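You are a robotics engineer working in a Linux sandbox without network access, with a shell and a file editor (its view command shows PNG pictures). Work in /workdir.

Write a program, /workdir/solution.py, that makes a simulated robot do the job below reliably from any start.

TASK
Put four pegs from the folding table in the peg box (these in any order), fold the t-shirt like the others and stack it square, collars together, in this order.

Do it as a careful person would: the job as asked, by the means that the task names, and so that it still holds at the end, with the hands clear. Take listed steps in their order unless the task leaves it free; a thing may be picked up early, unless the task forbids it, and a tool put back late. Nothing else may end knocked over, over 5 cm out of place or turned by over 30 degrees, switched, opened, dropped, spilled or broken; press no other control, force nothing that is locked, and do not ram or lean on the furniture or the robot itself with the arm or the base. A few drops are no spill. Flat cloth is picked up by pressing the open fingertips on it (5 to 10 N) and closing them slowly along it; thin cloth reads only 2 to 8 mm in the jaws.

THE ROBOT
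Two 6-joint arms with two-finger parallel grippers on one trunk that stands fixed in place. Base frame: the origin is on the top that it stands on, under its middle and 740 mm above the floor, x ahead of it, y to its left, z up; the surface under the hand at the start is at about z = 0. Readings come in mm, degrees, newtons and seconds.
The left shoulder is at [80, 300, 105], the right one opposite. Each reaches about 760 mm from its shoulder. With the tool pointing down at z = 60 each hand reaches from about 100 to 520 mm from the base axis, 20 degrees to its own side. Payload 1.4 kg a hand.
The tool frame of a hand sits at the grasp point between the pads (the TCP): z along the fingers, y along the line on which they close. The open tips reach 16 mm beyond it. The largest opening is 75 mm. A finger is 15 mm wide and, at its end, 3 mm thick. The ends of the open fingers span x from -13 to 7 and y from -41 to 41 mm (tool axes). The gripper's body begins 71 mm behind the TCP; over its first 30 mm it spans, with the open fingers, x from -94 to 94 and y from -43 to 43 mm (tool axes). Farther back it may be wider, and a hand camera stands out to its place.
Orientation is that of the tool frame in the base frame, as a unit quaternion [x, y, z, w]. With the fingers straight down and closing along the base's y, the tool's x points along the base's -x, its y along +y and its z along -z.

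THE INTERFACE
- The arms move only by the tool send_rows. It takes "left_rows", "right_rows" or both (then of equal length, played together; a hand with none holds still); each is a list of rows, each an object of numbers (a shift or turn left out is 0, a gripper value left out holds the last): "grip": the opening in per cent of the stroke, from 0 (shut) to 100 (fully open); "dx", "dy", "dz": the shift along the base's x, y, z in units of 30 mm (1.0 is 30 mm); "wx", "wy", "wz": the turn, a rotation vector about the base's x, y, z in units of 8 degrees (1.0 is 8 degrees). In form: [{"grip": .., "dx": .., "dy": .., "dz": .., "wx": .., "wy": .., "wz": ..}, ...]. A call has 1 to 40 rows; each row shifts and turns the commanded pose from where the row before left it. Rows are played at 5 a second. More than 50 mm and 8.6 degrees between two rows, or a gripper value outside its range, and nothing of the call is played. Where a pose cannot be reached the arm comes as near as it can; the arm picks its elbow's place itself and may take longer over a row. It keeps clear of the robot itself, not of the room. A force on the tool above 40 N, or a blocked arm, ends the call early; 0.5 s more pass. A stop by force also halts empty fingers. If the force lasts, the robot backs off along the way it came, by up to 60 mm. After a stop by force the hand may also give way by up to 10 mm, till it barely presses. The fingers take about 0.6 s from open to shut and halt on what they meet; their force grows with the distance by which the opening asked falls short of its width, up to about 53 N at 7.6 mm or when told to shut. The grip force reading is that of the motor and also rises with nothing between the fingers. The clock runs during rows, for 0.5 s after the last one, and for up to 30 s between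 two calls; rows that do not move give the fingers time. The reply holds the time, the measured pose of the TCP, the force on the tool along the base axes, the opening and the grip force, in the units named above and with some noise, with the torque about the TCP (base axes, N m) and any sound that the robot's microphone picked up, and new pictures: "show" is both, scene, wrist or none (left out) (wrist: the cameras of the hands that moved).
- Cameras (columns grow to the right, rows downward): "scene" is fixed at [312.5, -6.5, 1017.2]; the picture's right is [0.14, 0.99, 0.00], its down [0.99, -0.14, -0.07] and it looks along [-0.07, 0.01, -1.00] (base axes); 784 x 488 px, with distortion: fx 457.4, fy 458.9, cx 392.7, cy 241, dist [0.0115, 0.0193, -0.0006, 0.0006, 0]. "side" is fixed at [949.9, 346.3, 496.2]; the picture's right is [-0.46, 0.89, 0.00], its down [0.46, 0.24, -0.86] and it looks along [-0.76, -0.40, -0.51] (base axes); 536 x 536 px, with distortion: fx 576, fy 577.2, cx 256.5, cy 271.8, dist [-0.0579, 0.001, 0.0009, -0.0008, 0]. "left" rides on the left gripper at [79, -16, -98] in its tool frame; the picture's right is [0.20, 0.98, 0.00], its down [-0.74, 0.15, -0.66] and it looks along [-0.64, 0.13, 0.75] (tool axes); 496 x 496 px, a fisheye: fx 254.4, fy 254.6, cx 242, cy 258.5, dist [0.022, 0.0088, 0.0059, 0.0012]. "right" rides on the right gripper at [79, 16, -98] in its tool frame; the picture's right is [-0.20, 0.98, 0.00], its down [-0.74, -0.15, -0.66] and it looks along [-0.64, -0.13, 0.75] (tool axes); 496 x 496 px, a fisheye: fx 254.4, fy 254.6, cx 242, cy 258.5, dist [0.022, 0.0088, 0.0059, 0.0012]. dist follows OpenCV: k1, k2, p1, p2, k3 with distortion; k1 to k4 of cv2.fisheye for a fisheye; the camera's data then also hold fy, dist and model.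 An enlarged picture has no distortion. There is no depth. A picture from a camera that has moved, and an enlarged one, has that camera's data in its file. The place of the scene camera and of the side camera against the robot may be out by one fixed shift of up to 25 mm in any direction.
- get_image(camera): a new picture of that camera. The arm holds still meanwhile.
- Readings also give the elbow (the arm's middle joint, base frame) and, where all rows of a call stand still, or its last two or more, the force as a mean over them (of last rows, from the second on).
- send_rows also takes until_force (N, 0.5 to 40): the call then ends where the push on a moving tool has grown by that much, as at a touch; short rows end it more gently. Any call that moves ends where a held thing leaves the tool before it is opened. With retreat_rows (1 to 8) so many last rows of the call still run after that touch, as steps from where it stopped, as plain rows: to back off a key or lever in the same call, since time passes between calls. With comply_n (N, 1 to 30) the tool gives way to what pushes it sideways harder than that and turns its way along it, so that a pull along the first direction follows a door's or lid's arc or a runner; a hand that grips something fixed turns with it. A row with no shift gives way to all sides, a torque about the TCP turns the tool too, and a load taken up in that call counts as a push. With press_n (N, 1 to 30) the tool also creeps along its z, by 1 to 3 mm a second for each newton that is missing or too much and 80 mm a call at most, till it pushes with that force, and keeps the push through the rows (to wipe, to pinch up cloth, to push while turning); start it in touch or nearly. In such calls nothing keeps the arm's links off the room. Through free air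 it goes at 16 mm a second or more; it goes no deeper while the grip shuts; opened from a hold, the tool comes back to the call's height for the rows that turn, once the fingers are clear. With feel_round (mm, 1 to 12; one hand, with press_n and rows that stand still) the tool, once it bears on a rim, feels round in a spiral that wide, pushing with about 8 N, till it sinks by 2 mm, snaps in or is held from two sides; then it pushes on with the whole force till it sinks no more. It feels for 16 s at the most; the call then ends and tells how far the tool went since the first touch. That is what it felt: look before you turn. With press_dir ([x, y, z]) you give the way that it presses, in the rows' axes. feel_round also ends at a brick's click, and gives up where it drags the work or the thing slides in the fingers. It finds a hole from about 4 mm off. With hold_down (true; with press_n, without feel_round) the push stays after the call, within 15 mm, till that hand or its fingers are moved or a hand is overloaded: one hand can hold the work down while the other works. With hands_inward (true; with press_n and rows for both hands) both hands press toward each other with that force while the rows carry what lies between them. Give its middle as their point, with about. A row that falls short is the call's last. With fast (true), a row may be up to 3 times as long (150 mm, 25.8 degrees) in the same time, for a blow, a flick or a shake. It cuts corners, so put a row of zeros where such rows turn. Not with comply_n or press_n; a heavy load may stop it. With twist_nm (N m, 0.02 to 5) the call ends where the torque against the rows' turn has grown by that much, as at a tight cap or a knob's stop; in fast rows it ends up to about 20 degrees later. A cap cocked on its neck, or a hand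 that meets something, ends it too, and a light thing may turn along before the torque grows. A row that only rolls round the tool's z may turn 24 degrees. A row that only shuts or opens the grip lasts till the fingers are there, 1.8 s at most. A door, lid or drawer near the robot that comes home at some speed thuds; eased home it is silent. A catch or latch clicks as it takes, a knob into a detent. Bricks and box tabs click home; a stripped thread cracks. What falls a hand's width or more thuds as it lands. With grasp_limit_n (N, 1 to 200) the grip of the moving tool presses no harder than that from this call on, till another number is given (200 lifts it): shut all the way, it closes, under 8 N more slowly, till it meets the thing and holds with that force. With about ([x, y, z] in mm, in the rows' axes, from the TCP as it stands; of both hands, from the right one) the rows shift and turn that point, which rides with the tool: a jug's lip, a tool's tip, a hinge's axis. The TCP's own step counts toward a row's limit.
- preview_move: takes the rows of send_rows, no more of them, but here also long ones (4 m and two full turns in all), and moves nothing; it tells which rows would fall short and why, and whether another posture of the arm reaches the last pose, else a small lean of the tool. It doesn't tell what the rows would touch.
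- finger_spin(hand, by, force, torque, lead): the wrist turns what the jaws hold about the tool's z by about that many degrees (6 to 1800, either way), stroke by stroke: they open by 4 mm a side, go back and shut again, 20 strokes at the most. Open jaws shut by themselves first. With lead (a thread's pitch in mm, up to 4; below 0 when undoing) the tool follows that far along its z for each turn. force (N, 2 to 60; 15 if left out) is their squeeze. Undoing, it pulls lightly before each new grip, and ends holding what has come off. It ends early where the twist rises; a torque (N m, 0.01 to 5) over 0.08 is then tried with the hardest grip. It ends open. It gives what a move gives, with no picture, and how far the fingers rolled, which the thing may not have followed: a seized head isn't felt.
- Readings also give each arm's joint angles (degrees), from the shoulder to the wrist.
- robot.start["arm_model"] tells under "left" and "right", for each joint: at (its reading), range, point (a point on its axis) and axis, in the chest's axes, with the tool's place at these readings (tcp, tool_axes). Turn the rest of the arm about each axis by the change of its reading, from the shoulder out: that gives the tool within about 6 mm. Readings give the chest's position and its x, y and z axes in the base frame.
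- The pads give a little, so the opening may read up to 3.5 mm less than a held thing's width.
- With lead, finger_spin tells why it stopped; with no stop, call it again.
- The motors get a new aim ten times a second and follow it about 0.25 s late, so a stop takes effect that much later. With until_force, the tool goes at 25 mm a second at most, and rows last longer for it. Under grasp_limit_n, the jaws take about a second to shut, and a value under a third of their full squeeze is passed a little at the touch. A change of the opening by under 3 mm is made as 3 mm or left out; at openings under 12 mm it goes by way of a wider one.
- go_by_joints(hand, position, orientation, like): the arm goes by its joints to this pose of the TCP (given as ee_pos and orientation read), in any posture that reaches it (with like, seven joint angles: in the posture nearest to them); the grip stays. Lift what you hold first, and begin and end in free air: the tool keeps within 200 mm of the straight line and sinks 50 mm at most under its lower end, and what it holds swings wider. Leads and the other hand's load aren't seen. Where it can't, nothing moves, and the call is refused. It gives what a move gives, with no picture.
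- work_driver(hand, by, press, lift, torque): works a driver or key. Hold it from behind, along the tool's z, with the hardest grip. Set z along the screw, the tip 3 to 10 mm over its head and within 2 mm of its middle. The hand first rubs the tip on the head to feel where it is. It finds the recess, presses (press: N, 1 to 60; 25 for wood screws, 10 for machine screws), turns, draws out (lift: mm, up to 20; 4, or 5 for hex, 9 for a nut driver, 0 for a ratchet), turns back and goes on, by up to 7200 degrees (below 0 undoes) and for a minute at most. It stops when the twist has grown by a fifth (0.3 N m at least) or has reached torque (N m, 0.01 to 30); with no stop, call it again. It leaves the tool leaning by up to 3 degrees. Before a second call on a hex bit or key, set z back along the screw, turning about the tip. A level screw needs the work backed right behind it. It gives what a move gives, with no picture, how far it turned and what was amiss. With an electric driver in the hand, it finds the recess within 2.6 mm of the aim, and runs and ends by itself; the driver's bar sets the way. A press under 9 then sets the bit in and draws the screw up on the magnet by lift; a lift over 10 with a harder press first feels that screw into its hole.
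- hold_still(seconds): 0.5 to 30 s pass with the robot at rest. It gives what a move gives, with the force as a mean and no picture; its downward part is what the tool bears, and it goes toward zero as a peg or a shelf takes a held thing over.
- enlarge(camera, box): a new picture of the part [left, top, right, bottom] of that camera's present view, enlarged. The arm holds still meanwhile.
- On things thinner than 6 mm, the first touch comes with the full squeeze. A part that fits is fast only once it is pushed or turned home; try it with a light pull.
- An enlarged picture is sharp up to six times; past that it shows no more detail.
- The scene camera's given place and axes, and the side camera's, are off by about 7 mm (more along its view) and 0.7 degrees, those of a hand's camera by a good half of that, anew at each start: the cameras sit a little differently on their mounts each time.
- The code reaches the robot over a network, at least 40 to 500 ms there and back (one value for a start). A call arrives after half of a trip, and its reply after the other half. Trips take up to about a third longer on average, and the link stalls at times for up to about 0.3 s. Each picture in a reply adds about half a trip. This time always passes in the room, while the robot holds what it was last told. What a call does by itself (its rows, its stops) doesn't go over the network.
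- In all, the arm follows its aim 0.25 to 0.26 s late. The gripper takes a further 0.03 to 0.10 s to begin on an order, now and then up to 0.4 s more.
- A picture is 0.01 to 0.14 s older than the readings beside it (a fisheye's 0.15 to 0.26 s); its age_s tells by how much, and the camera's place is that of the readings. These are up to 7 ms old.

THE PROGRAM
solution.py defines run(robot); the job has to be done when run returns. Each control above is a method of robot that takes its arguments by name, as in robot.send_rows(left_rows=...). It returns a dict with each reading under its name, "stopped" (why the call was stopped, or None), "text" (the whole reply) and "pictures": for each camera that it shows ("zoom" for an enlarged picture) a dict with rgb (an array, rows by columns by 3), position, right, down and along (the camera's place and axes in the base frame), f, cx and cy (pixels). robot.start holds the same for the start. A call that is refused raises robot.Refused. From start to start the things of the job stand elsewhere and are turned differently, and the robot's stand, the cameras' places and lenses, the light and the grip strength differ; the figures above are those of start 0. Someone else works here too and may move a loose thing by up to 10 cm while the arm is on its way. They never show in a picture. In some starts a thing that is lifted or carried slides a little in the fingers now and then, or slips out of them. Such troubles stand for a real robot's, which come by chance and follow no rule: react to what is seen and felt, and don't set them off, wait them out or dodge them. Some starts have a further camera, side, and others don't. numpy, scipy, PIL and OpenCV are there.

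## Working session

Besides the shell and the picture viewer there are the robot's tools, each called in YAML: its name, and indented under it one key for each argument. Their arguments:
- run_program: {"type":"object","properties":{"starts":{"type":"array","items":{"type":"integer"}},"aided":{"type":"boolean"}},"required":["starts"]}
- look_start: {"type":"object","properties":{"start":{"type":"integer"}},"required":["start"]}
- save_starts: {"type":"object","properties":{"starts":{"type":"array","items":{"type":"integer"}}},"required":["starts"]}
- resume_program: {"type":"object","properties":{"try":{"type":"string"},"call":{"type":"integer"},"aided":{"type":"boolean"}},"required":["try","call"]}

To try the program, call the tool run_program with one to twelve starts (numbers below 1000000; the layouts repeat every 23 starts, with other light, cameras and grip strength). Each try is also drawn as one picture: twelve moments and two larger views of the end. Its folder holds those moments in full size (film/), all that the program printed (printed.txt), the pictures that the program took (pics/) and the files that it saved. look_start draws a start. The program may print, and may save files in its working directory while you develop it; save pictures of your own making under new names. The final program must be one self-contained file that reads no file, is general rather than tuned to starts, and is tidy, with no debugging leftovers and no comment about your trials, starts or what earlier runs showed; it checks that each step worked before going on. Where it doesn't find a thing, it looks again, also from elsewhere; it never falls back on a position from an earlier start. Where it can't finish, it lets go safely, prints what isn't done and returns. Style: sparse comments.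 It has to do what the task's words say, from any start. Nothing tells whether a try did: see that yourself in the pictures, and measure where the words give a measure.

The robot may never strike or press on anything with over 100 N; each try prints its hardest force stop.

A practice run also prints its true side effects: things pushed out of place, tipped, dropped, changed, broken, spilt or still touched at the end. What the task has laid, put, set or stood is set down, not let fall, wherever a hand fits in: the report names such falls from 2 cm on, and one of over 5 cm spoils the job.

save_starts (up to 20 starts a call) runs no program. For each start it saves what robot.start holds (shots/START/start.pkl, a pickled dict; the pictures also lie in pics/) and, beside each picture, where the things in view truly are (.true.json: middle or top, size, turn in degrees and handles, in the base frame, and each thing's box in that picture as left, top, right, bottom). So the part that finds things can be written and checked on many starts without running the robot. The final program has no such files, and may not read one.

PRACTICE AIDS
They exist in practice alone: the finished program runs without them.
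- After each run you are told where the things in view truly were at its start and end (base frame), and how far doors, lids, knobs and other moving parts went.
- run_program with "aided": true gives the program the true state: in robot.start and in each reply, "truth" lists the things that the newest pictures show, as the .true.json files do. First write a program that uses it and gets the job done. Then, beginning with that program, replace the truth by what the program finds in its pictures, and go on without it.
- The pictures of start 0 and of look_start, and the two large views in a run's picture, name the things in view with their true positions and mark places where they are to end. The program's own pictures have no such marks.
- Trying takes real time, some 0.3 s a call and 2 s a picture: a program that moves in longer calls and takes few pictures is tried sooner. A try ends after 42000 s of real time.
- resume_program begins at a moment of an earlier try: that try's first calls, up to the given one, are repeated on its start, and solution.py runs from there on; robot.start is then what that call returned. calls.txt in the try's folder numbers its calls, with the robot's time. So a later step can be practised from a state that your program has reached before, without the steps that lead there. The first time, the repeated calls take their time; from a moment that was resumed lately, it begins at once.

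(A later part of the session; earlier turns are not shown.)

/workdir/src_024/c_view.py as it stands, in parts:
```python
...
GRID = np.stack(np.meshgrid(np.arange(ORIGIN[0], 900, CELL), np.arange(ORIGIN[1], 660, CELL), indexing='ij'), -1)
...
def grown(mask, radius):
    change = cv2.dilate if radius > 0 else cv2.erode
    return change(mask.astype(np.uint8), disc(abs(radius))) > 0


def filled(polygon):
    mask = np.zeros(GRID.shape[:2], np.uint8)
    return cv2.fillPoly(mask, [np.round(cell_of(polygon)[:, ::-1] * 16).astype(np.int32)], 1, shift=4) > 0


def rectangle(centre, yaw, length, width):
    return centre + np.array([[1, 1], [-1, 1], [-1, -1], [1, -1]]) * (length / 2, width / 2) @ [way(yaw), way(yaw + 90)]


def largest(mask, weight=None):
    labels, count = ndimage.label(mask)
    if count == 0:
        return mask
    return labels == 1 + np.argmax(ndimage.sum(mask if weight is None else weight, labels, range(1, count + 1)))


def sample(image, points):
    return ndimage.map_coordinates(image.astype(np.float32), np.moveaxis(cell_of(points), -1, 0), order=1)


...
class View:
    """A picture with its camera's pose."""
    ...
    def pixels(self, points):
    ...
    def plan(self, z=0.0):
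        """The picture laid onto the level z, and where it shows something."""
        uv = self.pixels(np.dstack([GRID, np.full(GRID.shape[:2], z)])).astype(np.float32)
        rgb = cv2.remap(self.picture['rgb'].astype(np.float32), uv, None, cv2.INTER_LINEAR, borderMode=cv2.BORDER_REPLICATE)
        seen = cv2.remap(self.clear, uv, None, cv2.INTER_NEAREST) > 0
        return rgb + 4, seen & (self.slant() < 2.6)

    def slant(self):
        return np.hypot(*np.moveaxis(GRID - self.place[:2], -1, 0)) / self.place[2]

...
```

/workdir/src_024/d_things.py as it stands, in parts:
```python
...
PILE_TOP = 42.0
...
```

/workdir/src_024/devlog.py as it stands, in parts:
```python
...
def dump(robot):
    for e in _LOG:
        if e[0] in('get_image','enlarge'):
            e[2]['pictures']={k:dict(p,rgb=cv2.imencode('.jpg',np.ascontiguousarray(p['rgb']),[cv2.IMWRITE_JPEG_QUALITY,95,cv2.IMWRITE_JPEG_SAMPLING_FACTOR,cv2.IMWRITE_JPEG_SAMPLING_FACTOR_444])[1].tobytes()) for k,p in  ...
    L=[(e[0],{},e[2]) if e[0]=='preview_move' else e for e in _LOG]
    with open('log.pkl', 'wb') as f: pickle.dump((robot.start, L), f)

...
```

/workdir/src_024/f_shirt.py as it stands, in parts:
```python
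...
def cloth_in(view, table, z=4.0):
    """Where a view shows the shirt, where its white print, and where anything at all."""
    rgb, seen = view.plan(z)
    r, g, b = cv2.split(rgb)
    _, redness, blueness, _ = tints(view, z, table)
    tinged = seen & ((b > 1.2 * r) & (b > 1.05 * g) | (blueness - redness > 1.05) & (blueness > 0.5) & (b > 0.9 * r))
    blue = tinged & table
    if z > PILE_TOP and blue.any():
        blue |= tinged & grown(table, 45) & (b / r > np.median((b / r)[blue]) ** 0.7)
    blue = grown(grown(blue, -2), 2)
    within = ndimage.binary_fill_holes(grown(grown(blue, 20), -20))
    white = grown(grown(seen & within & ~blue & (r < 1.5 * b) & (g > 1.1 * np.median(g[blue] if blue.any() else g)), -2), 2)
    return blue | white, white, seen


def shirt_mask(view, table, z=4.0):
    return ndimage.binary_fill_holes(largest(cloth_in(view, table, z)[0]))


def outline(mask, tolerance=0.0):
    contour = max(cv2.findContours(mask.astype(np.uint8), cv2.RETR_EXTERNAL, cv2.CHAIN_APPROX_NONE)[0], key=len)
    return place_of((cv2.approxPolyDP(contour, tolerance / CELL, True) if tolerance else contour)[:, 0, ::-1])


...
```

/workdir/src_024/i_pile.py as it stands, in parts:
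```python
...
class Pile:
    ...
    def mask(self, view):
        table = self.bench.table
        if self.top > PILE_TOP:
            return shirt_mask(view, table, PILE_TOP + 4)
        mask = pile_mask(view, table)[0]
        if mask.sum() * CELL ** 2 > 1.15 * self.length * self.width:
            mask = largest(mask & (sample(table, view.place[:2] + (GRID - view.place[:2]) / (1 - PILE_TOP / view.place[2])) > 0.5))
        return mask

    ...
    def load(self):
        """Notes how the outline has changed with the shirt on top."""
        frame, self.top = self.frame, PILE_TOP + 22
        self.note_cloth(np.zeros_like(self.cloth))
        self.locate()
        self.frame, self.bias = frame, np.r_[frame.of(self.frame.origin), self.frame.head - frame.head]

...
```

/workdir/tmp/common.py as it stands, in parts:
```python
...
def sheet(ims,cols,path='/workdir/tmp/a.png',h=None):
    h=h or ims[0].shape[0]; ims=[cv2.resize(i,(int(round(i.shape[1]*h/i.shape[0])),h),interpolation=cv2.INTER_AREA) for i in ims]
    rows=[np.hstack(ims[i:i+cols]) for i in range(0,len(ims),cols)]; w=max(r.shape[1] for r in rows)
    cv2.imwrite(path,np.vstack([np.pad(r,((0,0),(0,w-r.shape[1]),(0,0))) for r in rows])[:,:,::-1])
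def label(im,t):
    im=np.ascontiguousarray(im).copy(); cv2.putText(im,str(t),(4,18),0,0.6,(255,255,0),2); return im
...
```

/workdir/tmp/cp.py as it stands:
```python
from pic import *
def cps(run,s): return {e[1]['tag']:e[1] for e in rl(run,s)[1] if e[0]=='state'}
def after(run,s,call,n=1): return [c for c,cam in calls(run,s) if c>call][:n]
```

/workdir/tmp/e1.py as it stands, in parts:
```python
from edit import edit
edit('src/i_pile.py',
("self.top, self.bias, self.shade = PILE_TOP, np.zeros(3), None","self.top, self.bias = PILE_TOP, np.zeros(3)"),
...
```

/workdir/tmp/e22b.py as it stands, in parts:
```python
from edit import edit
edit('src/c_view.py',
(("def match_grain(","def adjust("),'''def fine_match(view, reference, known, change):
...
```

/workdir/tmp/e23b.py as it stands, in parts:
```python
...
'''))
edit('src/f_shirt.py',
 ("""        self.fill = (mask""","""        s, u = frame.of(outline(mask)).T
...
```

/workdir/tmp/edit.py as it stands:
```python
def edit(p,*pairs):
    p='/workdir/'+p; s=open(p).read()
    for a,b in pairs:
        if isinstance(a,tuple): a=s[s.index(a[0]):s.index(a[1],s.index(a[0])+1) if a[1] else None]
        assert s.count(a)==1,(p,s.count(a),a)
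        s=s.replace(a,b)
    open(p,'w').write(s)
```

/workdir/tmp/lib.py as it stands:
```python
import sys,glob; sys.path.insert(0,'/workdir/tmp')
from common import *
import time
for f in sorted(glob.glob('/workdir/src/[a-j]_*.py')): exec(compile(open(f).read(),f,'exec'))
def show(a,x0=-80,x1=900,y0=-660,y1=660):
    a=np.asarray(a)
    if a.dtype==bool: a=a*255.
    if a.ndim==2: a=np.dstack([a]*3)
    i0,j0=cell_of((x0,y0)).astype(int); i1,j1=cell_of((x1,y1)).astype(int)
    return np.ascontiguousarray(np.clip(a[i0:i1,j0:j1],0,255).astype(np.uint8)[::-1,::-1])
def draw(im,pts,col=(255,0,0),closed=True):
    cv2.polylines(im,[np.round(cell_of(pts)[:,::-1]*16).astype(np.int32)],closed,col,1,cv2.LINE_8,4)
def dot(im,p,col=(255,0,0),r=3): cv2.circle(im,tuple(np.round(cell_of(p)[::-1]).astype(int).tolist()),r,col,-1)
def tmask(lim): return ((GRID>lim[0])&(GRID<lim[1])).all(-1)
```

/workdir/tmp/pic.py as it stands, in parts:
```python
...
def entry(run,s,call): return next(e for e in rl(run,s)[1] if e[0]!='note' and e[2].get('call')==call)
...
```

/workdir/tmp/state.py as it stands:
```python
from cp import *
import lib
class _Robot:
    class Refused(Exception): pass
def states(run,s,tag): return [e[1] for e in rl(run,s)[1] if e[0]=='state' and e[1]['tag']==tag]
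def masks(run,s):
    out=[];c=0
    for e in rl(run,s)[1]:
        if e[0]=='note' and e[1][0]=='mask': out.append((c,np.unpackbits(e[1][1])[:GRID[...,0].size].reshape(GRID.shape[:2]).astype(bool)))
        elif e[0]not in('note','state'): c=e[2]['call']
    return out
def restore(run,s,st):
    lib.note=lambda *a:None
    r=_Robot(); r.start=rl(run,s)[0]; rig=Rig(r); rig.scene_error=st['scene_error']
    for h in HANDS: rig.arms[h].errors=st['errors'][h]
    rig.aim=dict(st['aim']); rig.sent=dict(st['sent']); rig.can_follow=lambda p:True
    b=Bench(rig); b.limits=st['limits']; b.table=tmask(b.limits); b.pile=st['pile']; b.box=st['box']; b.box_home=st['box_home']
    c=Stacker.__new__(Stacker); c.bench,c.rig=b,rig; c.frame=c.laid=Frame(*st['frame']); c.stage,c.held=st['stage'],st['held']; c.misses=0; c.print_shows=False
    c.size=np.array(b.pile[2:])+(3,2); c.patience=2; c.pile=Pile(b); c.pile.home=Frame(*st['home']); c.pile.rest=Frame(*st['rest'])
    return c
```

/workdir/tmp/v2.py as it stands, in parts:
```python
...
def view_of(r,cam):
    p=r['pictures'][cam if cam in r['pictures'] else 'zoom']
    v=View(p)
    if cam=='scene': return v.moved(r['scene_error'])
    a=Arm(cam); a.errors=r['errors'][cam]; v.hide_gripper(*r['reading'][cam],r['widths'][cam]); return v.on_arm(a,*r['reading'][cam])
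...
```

```bash
cd /workdir; sed -n '/CHECKPOINT slid/,$p' runs/024_start168/log.txt | grep -E 'get_image|enlarge|^mask|^pile at|^packet|^plan' | cut -c1-70 | head -24 | tr '\n' ';'; echo; sed -n '/^plan \[71.3/,/FAILED/p' runs/024_start168/log.txt | cut -c1-220 | awk 'NR<8 || NR%12==0'; cat tmp/pic.py; grep '^table' runs/024_start168/log.txt
```

```text
  #252 t=None +8s enlarge scene  1.30 times; it has an f, cx and cy of;mask;packet [[191.0, -22.7], -4.23] [221.4, 184.9] 10.44 0.96 0.9 [-1.6, 2.;  #261 t=None +6s enlarge scene  1.30 times; it has an f, cx and cy of;mask;packet [[470.9, -25.6], 1.69] [240.2, 187.1] 42.58 5.4 0.93 [-2.6, 1.2;  #262 t=None +7s get_image scene ;  #264 t=None +4s get_image right ;  #266 t=None +7s get_image scene ;pile at [474.0, -5.0] 0.05 250.09 235.87 [[478.8, -27.7], 0.29];  #268 t=None +4s get_image right ;pile at [474.8, -27.5] 179.79 248.18 195.45 [[478.8, -27.7], 0.29];  #270 t=None +5s get_image scene ;pile at [473.8, -4.2] 0.05 249.69 237.46 [[478.8, -27.7], 0.29];  #272 t=None +4s get_image right ;pile at [474.9, -27.2] 179.79 248.1 195.91 [[478.8, -27.7], 0.29];plan [52.0, 52.0, 53.3];  #279 t=None +7s get_image scene ;pile at [478.9, 121.7] 176.98 247.01 190.06 [[478.1, 117.5], 0.29];plan [40.3, 41.0, 41.1];  #286 t=None +7s get_image scene ;  #288 t=None +4s get_image left ;pile at [465.1, 276.8] 14.33 242.28 193.52 [[461.7, 264.8], 19.24];plan [27.3, 30.0, 31.2];
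plan [71.3, 78.4, 81.2]
  #389 t=None +11s preview_move   left hand would fall short: row 5, 6, 7, 8, 9, 10, 11, 12, 13 (row 5: the arm would meet the other arm; short by 152.0 mm and 41.0 degrees; no clear posture reaches the l
  #390 t=None +1s preview_move   left hand would fall short: row 5, 6, 7, 8, 9, 10, 11, 12, 13 (row 5: the arm would meet the other arm; short by 148.0 mm and 27.0 degrees; no clear posture reaches the l
  #391 t=None +1s preview_move   left hand would fall short: row 4, 5, 6, 7, 8, 9, 10, 11, 12, 13 (row 4: the arm would meet the other arm; short by 20.0 mm and 6.0 degrees; no clear posture reaches the 
  #392 t=None +2s preview_move   left hand would fall short: row 4, 5, 6, 7, 8, 9, 10, 11, 12, 13 (row 4: the arm would meet the other arm; short by 107.0 mm and 46.0 degrees; no clear posture reaches th
  #393 t=None +1s preview_move   left hand would fall short: row 5, 6, 7, 8, 9, 10, 11, 12, 13 (row 5: the arm would meet the other arm; short by 140.0 mm and 21.0 degrees; no clear posture reaches the l
  #394 t=None +1s preview_move   left hand would fall short: row 5, 6, 7, 8, 9, 10, 11, 12, 13 (row 5: the arm would meet the other arm; short by 153.0 mm and 27.0 degrees; no clear posture reaches the l
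  #399 t=None +1s preview_move   left hand would fall short: row 5, 6, 7, 8, 9, 10, 11, 12, 13 (row 5: the arm would meet the other arm; short by 136.0 mm and 19.0 degrees; no clear posture reaches the l
  #411 t=None +1s preview_move   left hand would fall short: row 5, 6, 7, 8, 9, 10, 11, 12, 13 (row 5: the arm would meet the other arm; short by 129.0 mm and 18.0 degrees; no clear posture reaches the l
  #423 t=None +1s preview_move   left hand would fall short: row 4, 5, 6, 7, 8, 9, 10, 11, 12, 13 (row 4: the arm would meet the other arm; short by 4.0 mm and 1.0 degrees; no clear posture reaches the l
  #435 t=None +1s preview_move   left hand would fall short: row 4, 5, 6, 7, 8, 9, 10, 11, 12, 13 (row 4: the arm would meet the other arm; short by 4.0 mm and 1.0 degrees; no clear posture reaches the l
  #447 t=None +1s preview_move   left hand would fall short: row 5, 6, 7, 8, 9, 10, 11, 12, 13 (row 5: the arm would meet the other arm; short by 129.0 mm and 18.0 degrees; no clear posture reaches the l
from lib import *
from v2 import view_of
import functools
@functools.lru_cache(4)
def rl(run,s): return runlog(run,s)
def entry(run,s,call): return next(e for e in rl(run,s)[1] if e[0]!='note' and e[2].get('call')==call)
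def raw(run,s,call):
    e=entry(run,s,call); return label(next(iter(e[2]['pictures'].values()))['rgb'],f'{s}:{call}')
def top(run,s,call,box=(110,620,-280,280),z=4,res=1.0):
    e=entry(run,s,call); v=view_of(e[2],e[1]['camera']); X,Y=np.meshgrid(np.arange(box[1],box[0],-res),np.arange(box[3],box[2],-res),indexing='ij')
    im=cv2.remap(v.picture['rgb'],v.pixels(np.dstack([X,Y,X*0+z])).astype(np.float32),None,cv2.INTER_CUBIC)
    for t in e[2].get('truth') or []:
        if t['name']=='blue t-shirt':
            for p,c in zip(t['own_corners']+[t['neck']],((255,255,0),(255,160,0),(0,255,0),(0,255,255),(255,0,255))):
                q=(int((box[3]-p[1])/res),int((box[1]-p[0])/res)); cv2.circle(im,q,3,c,-1); cv2.putText(im,str(int(p[2])),(q[0]+5,q[1]),0,.4,c,1)
    return label(im,f'{s}:{call}')
def calls(run,s,cam=None): return [(e[2]['call'],e[1]['camera']) for e in rl(run,s)[1] if e[0] in('get_image','enlarge') and (cam is None or e[1]['camera']==cam)]
table [-82.0, -406.0, 622.0, 598.0]
table [-102.0, -408.0, 602.0, 596.0]
```

```bash
cd /workdir; sed -n '/^plan \[23.8/,/^push/p' runs/024_start168/log.txt | cut -c1-130 | awk 'NR<3 || NR%15==0'; cat > tmp/v24a.py <<'E'
from state import *
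def over(run,s,c,box,z,mask):
    im=top(run,s,c,box,z,1.0); q=outline(mask); cv2.polylines(im,[np.c_[box[3]-q[:,1],box[1]-q[:,0]].astype(np.int32)],True,(255,0,0),1); return im
ims=[]
for s,c,z in((168,261,48),(168,266,46),(168,264,46)):
    e=entry('024',s,c); v=view_of(e[2],e[1]['camera']); st=states('024',s,'heap')[0]
    ims.append(over('024',s,c,(300,750,-250,250),z,shirt_mask(v,tmask(st['limits']),z)))
s=181; M=masks('024',s); k=states('024',s,'strip')[0]['call']
for c,m in [x for x in M if x[0]>k][:3]: ims.append(over('024',s,c,(100,600,-250,250),8,m)[:450])
sheet(ims,3)
E
python3 tmp/v24a.py; sed -n '/^strip/,/^SPOILT/p' runs/024_start181/log.txt | cut -c1-170 | grep -v preview | head -70
```

```text
plan [23.8, 28.2, 30.8]
  #312 t=None +10s preview_move   left hand would fall short: row 5, 6, 7, 8, 9, 10, 11, 12, 13 (row 5: the arm would meet the oth
  #325 t=None +1s preview_move   left hand would fall short: row 5, 6, 7, 8, 9, 10, 11, 12, 13 (row 5: the arm would meet the othe
  #340 t=None +1s preview_move   left hand would fall short: row 5, 6, 7, 8, 9, 10, 11, 12, 13 (row 5: the arm would meet the othe
  #355 t=None +1s preview_move   left hand would fall short: row 5, 6, 7, 8, 9, 10, 11, 12, 13 (row 5: the arm would meet the othe
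  #370 t=None +1s preview_move   left hand would fall short: row 5, 6, 7, 8, 9, 10, 11, 12, 13 (row 5: the arm would meet the othe
strip [[557.0, -17.6], -3.62] 432.39 [85.8, 89.6, 91.4, 89.2, 91.0] [-81.1, -82.7, -81.5, -83.5, -88.0]
expect the sides are not folded straight -17.6
try 95.09 [45.92, 37.98]
pinch {'left': [532.1, 61.2, 16.5, -48.6, 23.8, -27.0], 'right': [532.6, -92.6, 16.9, 41.4, 22.5, 19.8]}
  #182 t=394.2 +12s send_rows 16 l[532, 61, 72] w35.1 F[10, -3, 2] r[531, -94, 67] w35.1 F[5, 2, 1]
  #183 t=396.1 +32s send_rows 6 l[539, 57, 17] w35.1 F[3, -1, 3] r[540, -91, 17] w35.1 F[6, 3, 5]
lacking 0 {'left': 0.0, 'right': 0.0} {'left': [7.3, -4.7, 0.6], 'right': [7.1, 1.9, 0.4]}
  #184 t=398.3 +70s send_rows 5 l[535, 48, 16] w3.4 F[2, 1, 3] r[536, -82, 17] w2.9 F[2, 0, 4]
  #185 t=403.2 +170s send_rows 21 l[169, 69, 38] w3.4 F[2, 2, 3] r[150, -53, 39] w2.9 F[0, 1, 2]
turned {'left': [3.6, -4.3, 5.5], 'right': [3.4, 3.8, 6.5]}
  #186 t=405.0 +67s send_rows 6 l[142, 76, 86] w25.5 F[2, 0, -3] r[123, -58, 86] w25.8 F[-1, 3, -2]
  #188 t=409.2 +102s send_rows 15 r[113, -591, 201] w25.8 F[0, 2, -1]
  #189 t=412.4 +41s send_rows 13 l[114, 590, 201] w25.5 F[0, -2, 0]
  #190 t=None +4s enlarge scene  1.99 times; it has an f, cx and cy of its own
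  # shirt [[162, 1, 8], [149, 18, 15], [193, -24, 22], [189, -12, 8]] [116.0, 27.0, 21.0] 0.25
mask
packet [[217.2, 7.8], -1.7] [227.0, 177.7] 7.11 1.86 0.93 [0.3, 1.5, -1.9]
expect the collar is not folded over straight -13.14
CHECKPOINT packet 190 4095
TRUTH packet 190 [['blue t-shi', [226.0, 4.0, 14.0], None], ['folded yel', [363.0, 375.0, 31.0], 79.0], ['folded red', [355.0, 389.0, 10.0], 77.0]]
  #191 t=None +5s get_image scene 
  # shirt [[162, 1, 8], [149, 18, 15], [193, -24, 22], [189, -12, 8]] [116.0, 27.0, 21.0] 0.25
pile at [366.9, 378.5] 169.64 220.45 181.4 [[366.8, 378.5], -10.33]
TRUTH pile [[366.9, 378.5], -10.36] [['y', [363.0, 375.0, 31.0], -11.0], ['r', [355.0, 389.0, 10.0], -13.0]]
packet [[217.2, 7.8], -1.7] [227.0, 177.7] 7.11 1.86 0.93 [0.3, 1.5, -1.9]
left 269.49
plan [71.9, 74.3, 74.5]
push left 270.0 9.0 28.5 95.0 [[366.9, 378.5], -10.36] [[388.1, 285.9], 18.14] [336.4, 493.9, 18.4, 154.1, -6.3, -34.4] [319.1, 366.5, 20.7, 132.7, 10.9, -33.3]
  #193 t=418.6 +9s send_rows 10 l[340, 518, 110] w0.0 F[-2, -1, 2]
  #194 t=420.3 +4s send_rows 5 l[342, 518, 20] w0.0 F[1, 4, 0]
floor 4.34
  #195 t=423.1 +13s send_rows 11 l[322, 374, 20] w0.0 F[1, 3, 0]
pushed [3.1, 7.3, -1.0] 2.96
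  #196 t=424.8 +6s send_rows 5 l[314, 384, 146] w0.0 F[-2, -3, -3]
  #197 t=427.1 +6s send_rows 8 l[115, 590, 198] w0.0 F[0, -1, -1]
  #198 t=None +4s get_image scene 
  # shirt [[162, 1, 8], [149, 18, 15], [193, -24, 22], [189, -12, 8]] [116.0, 27.0, 21.0] 0.25
pile at [380.2, 275.0] 17.67 220.89 184.12 [[388.1, 285.9], 18.14]
TRUTH pile [[380.2, 275.0], 17.67] [['y', [378.0, 273.0, 31.0], 17.0], ['r', [366.0, 271.0, 10.0], 14.0]]
left 197.25
plan [58.4, 64.7, 64.9]
push left 270.0 9.0 0.0 95.0 [[380.2, 275.0], 17.67] [[422.9, 190.1], 17.67] [326.1, 368.2, 21.2, 133.3, 6.7, -21.0] [381.6, 276.9, 20.6, 115.0, 6.7, -21.0]
  #200 t=431.4 +5s send_rows 6 l[318, 394, 108] w0.0 F[2, 1, 2]
  #201 t=433.0 +5s send_rows 5 l[319, 393, 21] w0.0 F[-1, 1, 0]
floor 4.23
  #202 t=435.7 +17s send_rows 10 l[380, 283, 19] w0.0 F[-1, 2, 2]
pushed [-1.7, 6.2, -1.5] 2.0
  #203 t=437.4 +17s send_rows 5 l[375, 296, 146] w0.0 F[0, -1, -2]
  #204 t=440.3 +9s send_rows 11 l[115, 588, 196] w0.0 F[0, 0, -1]
  #205 t=None +4s get_image scene 
  # shirt [[162, 1, 8], [149, 18, 15], [193, -24, 22], [189, -12, 8]] [116.0, 27.0, 21.0] 0.25
pile at [424.9, 186.1] 18.25 219.11 184.47 [[422.9, 190.1], 17.67]
TRUTH pile [[424.9, 186.1], 18.25] []
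left 125.34
plan [42.2, 54.5, 54.7]
push left 270.0 9.0 -21.75 145.0 [[424.9, 186.1], 18.25] [[465.8, 46.9], -3.5] [382.9, 283.1, 20.6, 116.1, 6.9, -20.9] [477.7, 141.7, 17.9, 98.6, -1.3, -22.0]
  #207 t=445.4 +7s send_rows 10 l[373, 310, 115] w0.0 F[4, 3, 2]
  #208 t=447.1 +4s send_rows 5 l[372, 310, 26] w0.0 F[-2, -2, 0]
floor 8.63
  #209 t=448.1 +3s send_rows 2 l[372, 309, 19] w0.0 F[0, 1, 1]
floor 2.14
  #210 t=451.4 +87s send_rows 13 l[476, 146, 22] w0.0 F[0, 2, 0]
pushed [-1.3, 4.0, 3.9] 4.63
  #211 t=453.0 +6s send_rows 5 l[477, 163, 154] w0.0 F[-4, 0, -2]
  #212 t=456.2 +9s send_rows 12 l[111, 590, 201] w0.0 F[0, -2, -1]
  #213 t=None +4s get_image scene 
  # shirt [[162, 1, 8], [149, 18, 15], [193, -24, 22], [189, -12, 8]] [116.0, 27.0, 21.0] 0.25
pile at [448.2, 47.6] 177.25 218.59 184.71 [[465.8, 46.9], -3.5]
TRUTH pile [[448.2, 47.6], -2.75] []
left 15.72
```

View /workdir/tmp/a.png

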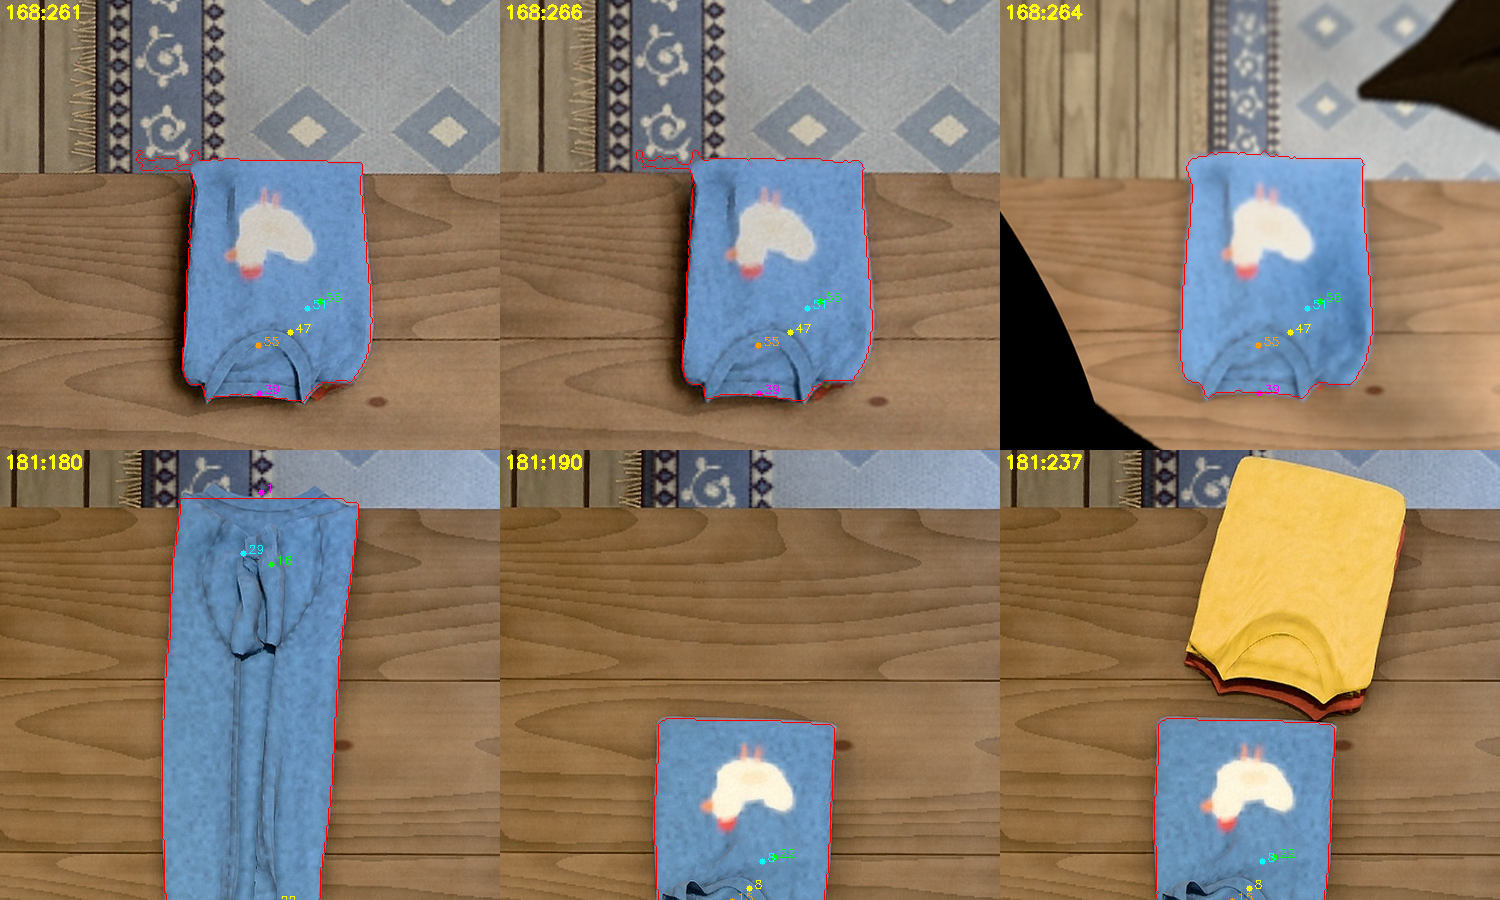

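```bash
cd /workdir; sed -n '/^left 15.72/,/^SPOILT/p' runs/024_start181/log.txt | cut -c1-190 | grep -vE 'preview|# shirt|TRUTH' | grep -vE '^  #.*w0.0' ; cat > tmp/v24b.py <<'E'
from state import *
def over(run,s,c,box,z,mask):
    im=top(run,s,c,box,z,1.2); q=outline(mask); cv2.polylines(im,[(np.c_[box[3]-q[:,1],box[1]-q[:,0]]/1.2).astype(np.int32)],True,(255,0,0),1); return im
s=181; M=masks('024',s); ims=[]
for c,m in [x for x in M if x[0]>237][:3]: ims.append(over('024',s,c,(100,700,-300,300),48,m))
sheet(ims,3)
E
python3 tmp/v24b.py
```

```text
left 15.72
plan [45.3, 50.4, 51.1]
push left 270.0 9.0 0.0 95.0 [[448.2, 47.6], -2.75] [[458.6, -46.8], -2.75] [430.1, 153.9, 19.0, 97.7, -1.1, -22.0] [450.2, 48.9, 17.4, 86.7, -1.1, -22.0]
floor 7.59
floor 1.81
pushed [-2.6, 4.7, 3.7] 3.95
  #221 t=None +3s get_image scene 
pile at [449.2, -47.2] 4.0 219.12 186.57 [[458.6, -46.8], -2.75]
left 25.4
plan [47.0, 52.8, 53.0]
push left 270.0 9.0 -8.25 55.0 [[449.2, -47.2], 4.0] [[457.7, -101.6], -4.25] [432.4, 57.1, 17.9, 86.4, 1.5, -21.9] [461.2, -6.3, 14.8, 82.1, -1.6, -21.9]
floor 7.84
floor 1.95
pushed [-1.1, 5.4, 4.1] 1.83
  #229 t=None +5s get_image scene 
pile at [449.9, -100.8] 1.89 219.63 187.53 [[457.7, -101.6], -4.25]
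left 63.66
plan [42.8, 44.2, 44.3]
push right 90.0 -9.0 -8.25 55.0 [[449.9, -100.8], 1.89] [[460.7, -46.9], -6.36] [416.4, -207.3, 19.7, -104.6, -0.7, 22.0] [419.2, -138.1, 18.9, -95.1, 2.4, 21.9]
floor 4.93
pushed [-1.6, -2.9, -0.4] 1.45
  #236 t=None +4s get_image scene 
pile at [456.6, -46.2] 167.04 221.05 184.84 [[460.7, -46.9], -6.36]
left 3.97
CHECKPOINT slid 236 4617
  #237 t=None +5s enlarge scene  1.99 times; it has an f, cx and cy of its own
mask
packet [[217.3, 7.9], -1.75] [227.0, 177.6] 7.11 1.79 0.93 [0.4, 1.4, -1.8]
try 34.62 [10.15, 24.47]
pinch {'left': [316.0, 78.3, 16.9, -91.8, -0.4, -12.0], 'right': [310.1, -75.5, 16.5, 88.2, 1.1, 36.0]}
  #240 t=510.4 +9s send_rows 14 l[314, 79, 70] w35.0 F[0, 0, 2] r[311, -76, 71] w35.0 F[0, 1, 2]
  #241 t=512.0 +43s send_rows 5 l[316, 78, 24] w35.1 F[1, -1, 13] r[312, -71, 24] w35.1 F[-2, -2, 11]
lacking 0 {'left': 0.0, 'right': 0.0} {'left': [-0.2, -0.7, 6.9], 'right': [1.5, 4.1, 7.8]}
  #242 t=513.8 +80s send_rows 5 l[313, 76, 24] w5.9 F[2, 1, 11] r[312, -63, 25] w4.8 F[6, -1, 6]
  #243 t=517.9 +166s send_rows 17 l[553, 6, 70] w5.5 F[-5, 2, -2] r[524, -140, 69] w4.6 F[-2, 1, 0]
laid {'left': [-5.8, 0.7, 0.5], 'right': [-3.7, 1.7, 1.0]}
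  #244 t=519.7 +67s send_rows 6 l[567, 3, 123] w26.4 F[-8, 6, -5] r[536, -145, 127] w25.6 F[-6, -1, -3]
  #245 t=524.6 +13s send_rows 20 l[112, 590, 199] w26.4 F[1, -1, -1] r[113, -590, 200] w25.6 F[0, 1, -1]
  #246 t=None +4s enlarge scene  1.99 times; it has an f, cx and cy of its own
  #247 t=None +6s get_image scene 
mask
SPOILT TypeError('expected non-empty vector for x')
```

View /workdir/tmp/a.png

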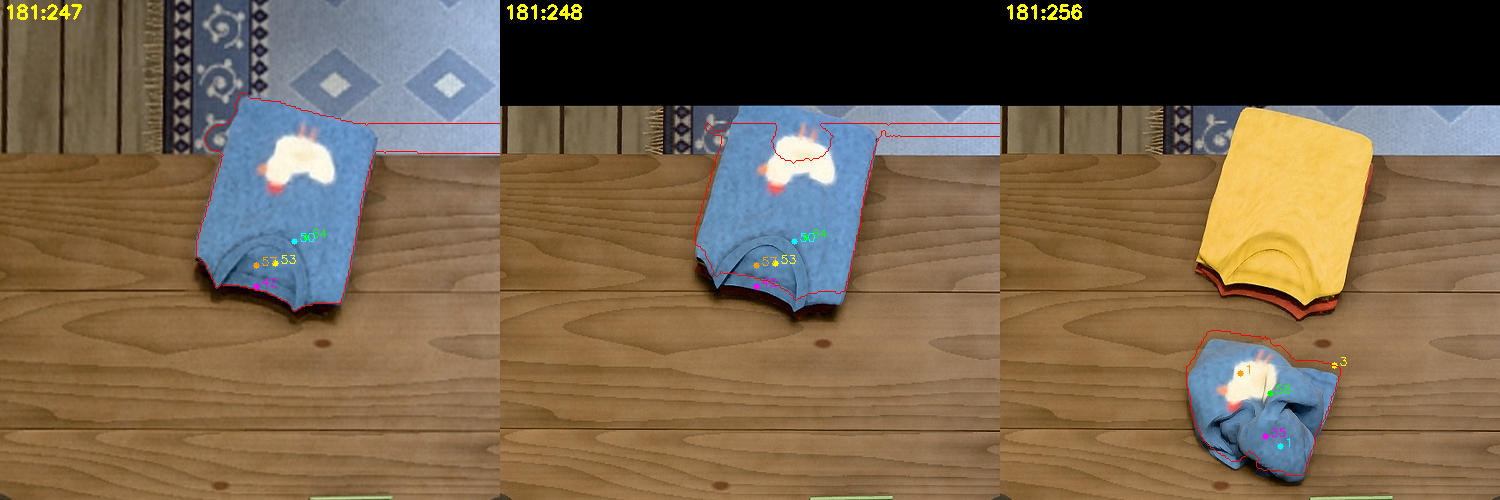

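```bash
cd /workdir; cat > tmp/col24.py <<'E'
from state import *
import glob,re,pickle
D=[]
for f in sorted(glob.glob('runs/0[12][1249]_*/log.pkl')):
    run,s=re.findall(r'(\d+)_start(\d+)',f)[0]; s=int(s)
    if int(run)<19: continue
    st=states(run,s,'slid')
    if not st: continue
    st=st[0]; L=rl(run,s)[1]; n=0
    for e in L:
        if e[0] in('get_image','enlarge') and e[2]['call']>st['call']:
            T=[t for t in e[2].get('truth') or [] if t['name']=='blue t-shirt']
            if not T or T[0]['centre'][2]<48: continue
            c=np.array(T[0]['centre'][:2]); lim=st['limits']
            if min((lim[1]-c).min(),(c-lim[0]).min())>175: continue
            v=view_of(e[2],e[1]['camera'])
            if not v.plan(48)[1][filled(rectangle(c,0,200,200))].all(): continue
            n+=1
            if n<=3: D.append((run,s,e[2]['call'],e[1]['camera'],c,lim,dict(v.picture,rgb=cv2.imencode('.png',v.picture['rgb'])[1]),v.place,v.axes,np.packbits(v.clear)))
pickle.dump(D,open('tmp/edge.pkl','wb')); print(len(D),[(d[1],d[2],d[3][0]) for d in D])
E
python3 tmp/col24.py; ls -la tmp/edge.pkl
```

```text
69 [(105, 298, 's'), (105, 302, 's'), (105, 303, 's'), (110, 243, 's'), (110, 247, 's'), (110, 248, 's'), (113, 265, 's'), (113, 267, 'r'), (113, 269, 's'), (95, 316, 's'), (95, 318, 'r'), (95, 320, 's'), (99, 271, 's'), (99, 275, 's'), (99, 276, 's'), (117, 247, 's'), (117, 248, 's'), (117, 252, 's'), (124, 220, 's'), (124, 221, 's'), (124, 225, 's'), (127, 235, 's'), (127, 236, 's'), (127, 240, 's'), (130, 316, 'l'), (130, 348, 'l'), (130, 357, 'l'), (131, 256, 's'), (131, 257, 's'), (131, 261, 's'), (132, 216, 's'), (132, 217, 's'), (132, 221, 's'), (135, 290, 's'), (135, 291, 's'), (135, 295, 's'), (139, 247, 's'), (139, 248, 's'), (139, 250, 'l'), (145, 228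, 's'), (145, 229, 's'), (145, 231, 'r'), (152, 327, 's'), (152, 328, 's'), (152, 330, 'r'), (156, 241, 's'), (156, 242, 's'), (156, 244, 'r'), (161, 318, 's'), (161, 319, 's'), (161, 321, 'l'), (164, 323, 's'), (164, 324, 's'), (164, 326, 'r'), (168, 261, 's'), (168, 262, 's'), (168, 264, 'r'), (175, 255, 's'), (175, 256, 's'), (175, 260, 'l'), (179, 275, 's'), (179, 276, 's'), (179, 280, 's'), (181, 246, 's'), (181, 247, 's'), (181, 248, 's'), (182, 297, 's'), (182, 298, 's'), (182, 300, 'l')]
-rw-r--r-- 1 agent agent 41609412 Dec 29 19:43 tmp/edge.pkl
```

```bash
cd /workdir; cat > tmp/e24a.py <<'E'
from edit import edit
edit('src/c_view.py',
 ("""    def slant(self):""",'''    def backed_by(self, table, z):
        """Where, on the level z, the table lies behind and not the floor."""
        return sample(table, self.place[:2] + (GRID - self.place[:2]) / (1 - z / self.place[2])) > 0.5

    def slant(self):'''))
edit('src/i_pile.py',
 ("mask = largest(mask & (sample(table, view.place[:2] + (GRID - view.place[:2]) / (1 - PILE_TOP / view.place[2])) > 0.5))","mask = largest(mask & view.backed_by(table, PILE_TOP))"))
edit('src/f_shirt.py',
 (("    blue = tinged & table\n","    blue = grown(grown(blue, -2), 2)"),
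'''    blue = tinged & table & grown(view.backed_by(table, z), -8)
    if blue.any():
        depth, bright = (cv2.GaussianBlur(np.log(tint), (0, 0), 0.7) for tint in (b / r, g))
        alike = (depth > 0.78 * np.median(depth[blue])) & (np.abs(bright - np.median(bright[blue])) < 0.3)
        blue |= grown(grown(blue | tinged & alike & (grown(table, 65) if z > PILE_TOP else table), -8), 8)
'''))
E
cd tmp; python3 e24a.py; cd ..; cat > tmp/col24b.py <<'E'
from state import *
import pickle,lib,sys
lib.note=lambda *a:None
D=pickle.load(open('tmp/edge.pkl','rb')); ims=[]; seen=set()
for run,s,call,cam,c,lim,pic,place,axes,clear in D:
    if (s,cam=='scene') in seen: continue
    seen.add((s,cam=='scene'))
    rgb=cv2.imdecode(pic['rgb'],1); v=View(dict(pic,rgb=rgb),place,axes,np.unpackbits(clear)[:rgb[...,0].size].reshape(rgb.shape[:2]))
    m=shirt_mask(v,tmask(lim),48); box=(c[0]-150,c[0]+170,c[1]-160,c[1]+160); res=1.5
    X,Y=np.meshgrid(np.arange(box[1],box[0],-res),np.arange(box[3],box[2],-res),indexing='ij')
    im=cv2.remap(rgb,v.pixels(np.dstack([X,Y,X*0+48])).astype(np.float32),None,cv2.INTER_CUBIC)
    q=outline(m); cv2.polylines(im,[(np.c_[box[3]-q[:,1],box[1]-q[:,0]]/res).astype(np.int32)],True,(255,0,0),1)
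    ims.append(label(im,f'{s}:{call}'))
print(len(ims)); sheet(ims,7)
E
python3 tmp/col24b.py
```

```text
34
```

View /workdir/tmp/a.png

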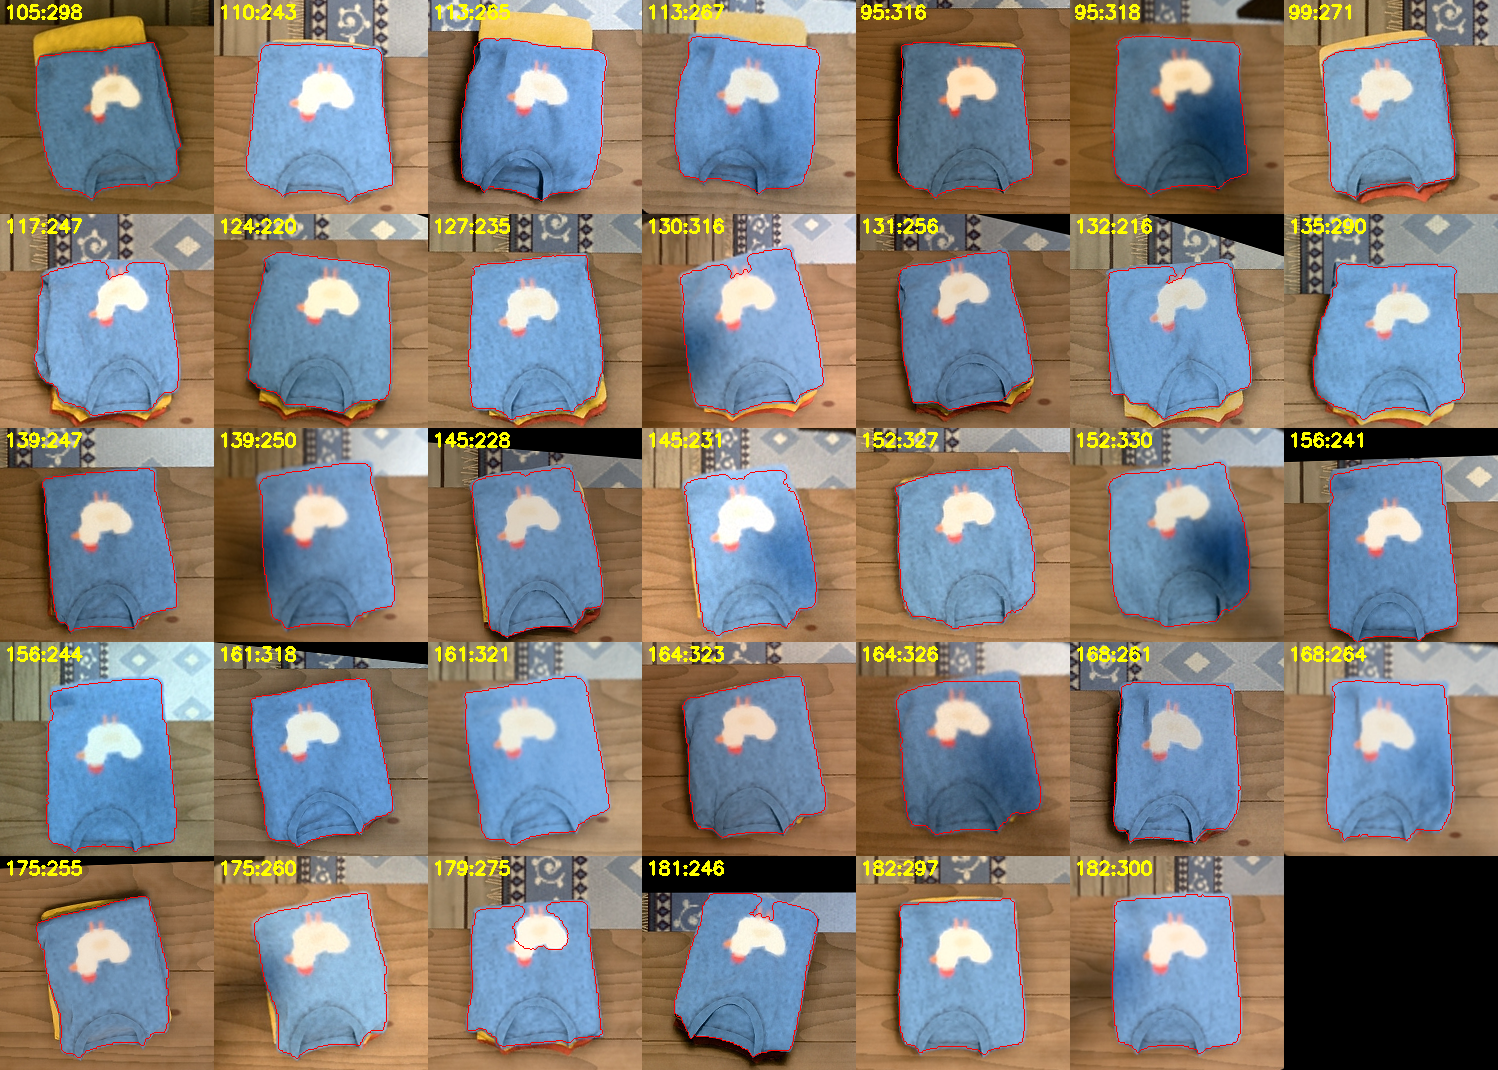

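```bash
cd /workdir; cat > tmp/e24b.py <<'E'
from edit import edit
edit('src/f_shirt.py',
 (("        alike = (depth","    blue = grown(grown(blue, -2), 2)"),
'''        alike = (depth > 0.75 * np.percentile(depth[blue], 35)) & (bright > np.median(bright[blue]) - 0.3)
        alike &= tinged & (grown(table, 65) if z > PILE_TOP else table)
        blue |= alike & grown(grown(grown(blue | alike, -8), 68), -58)
'''))
E
cd tmp; python3 e24b.py; cd ..; python3 tmp/col24b.py
```

```text
34
```

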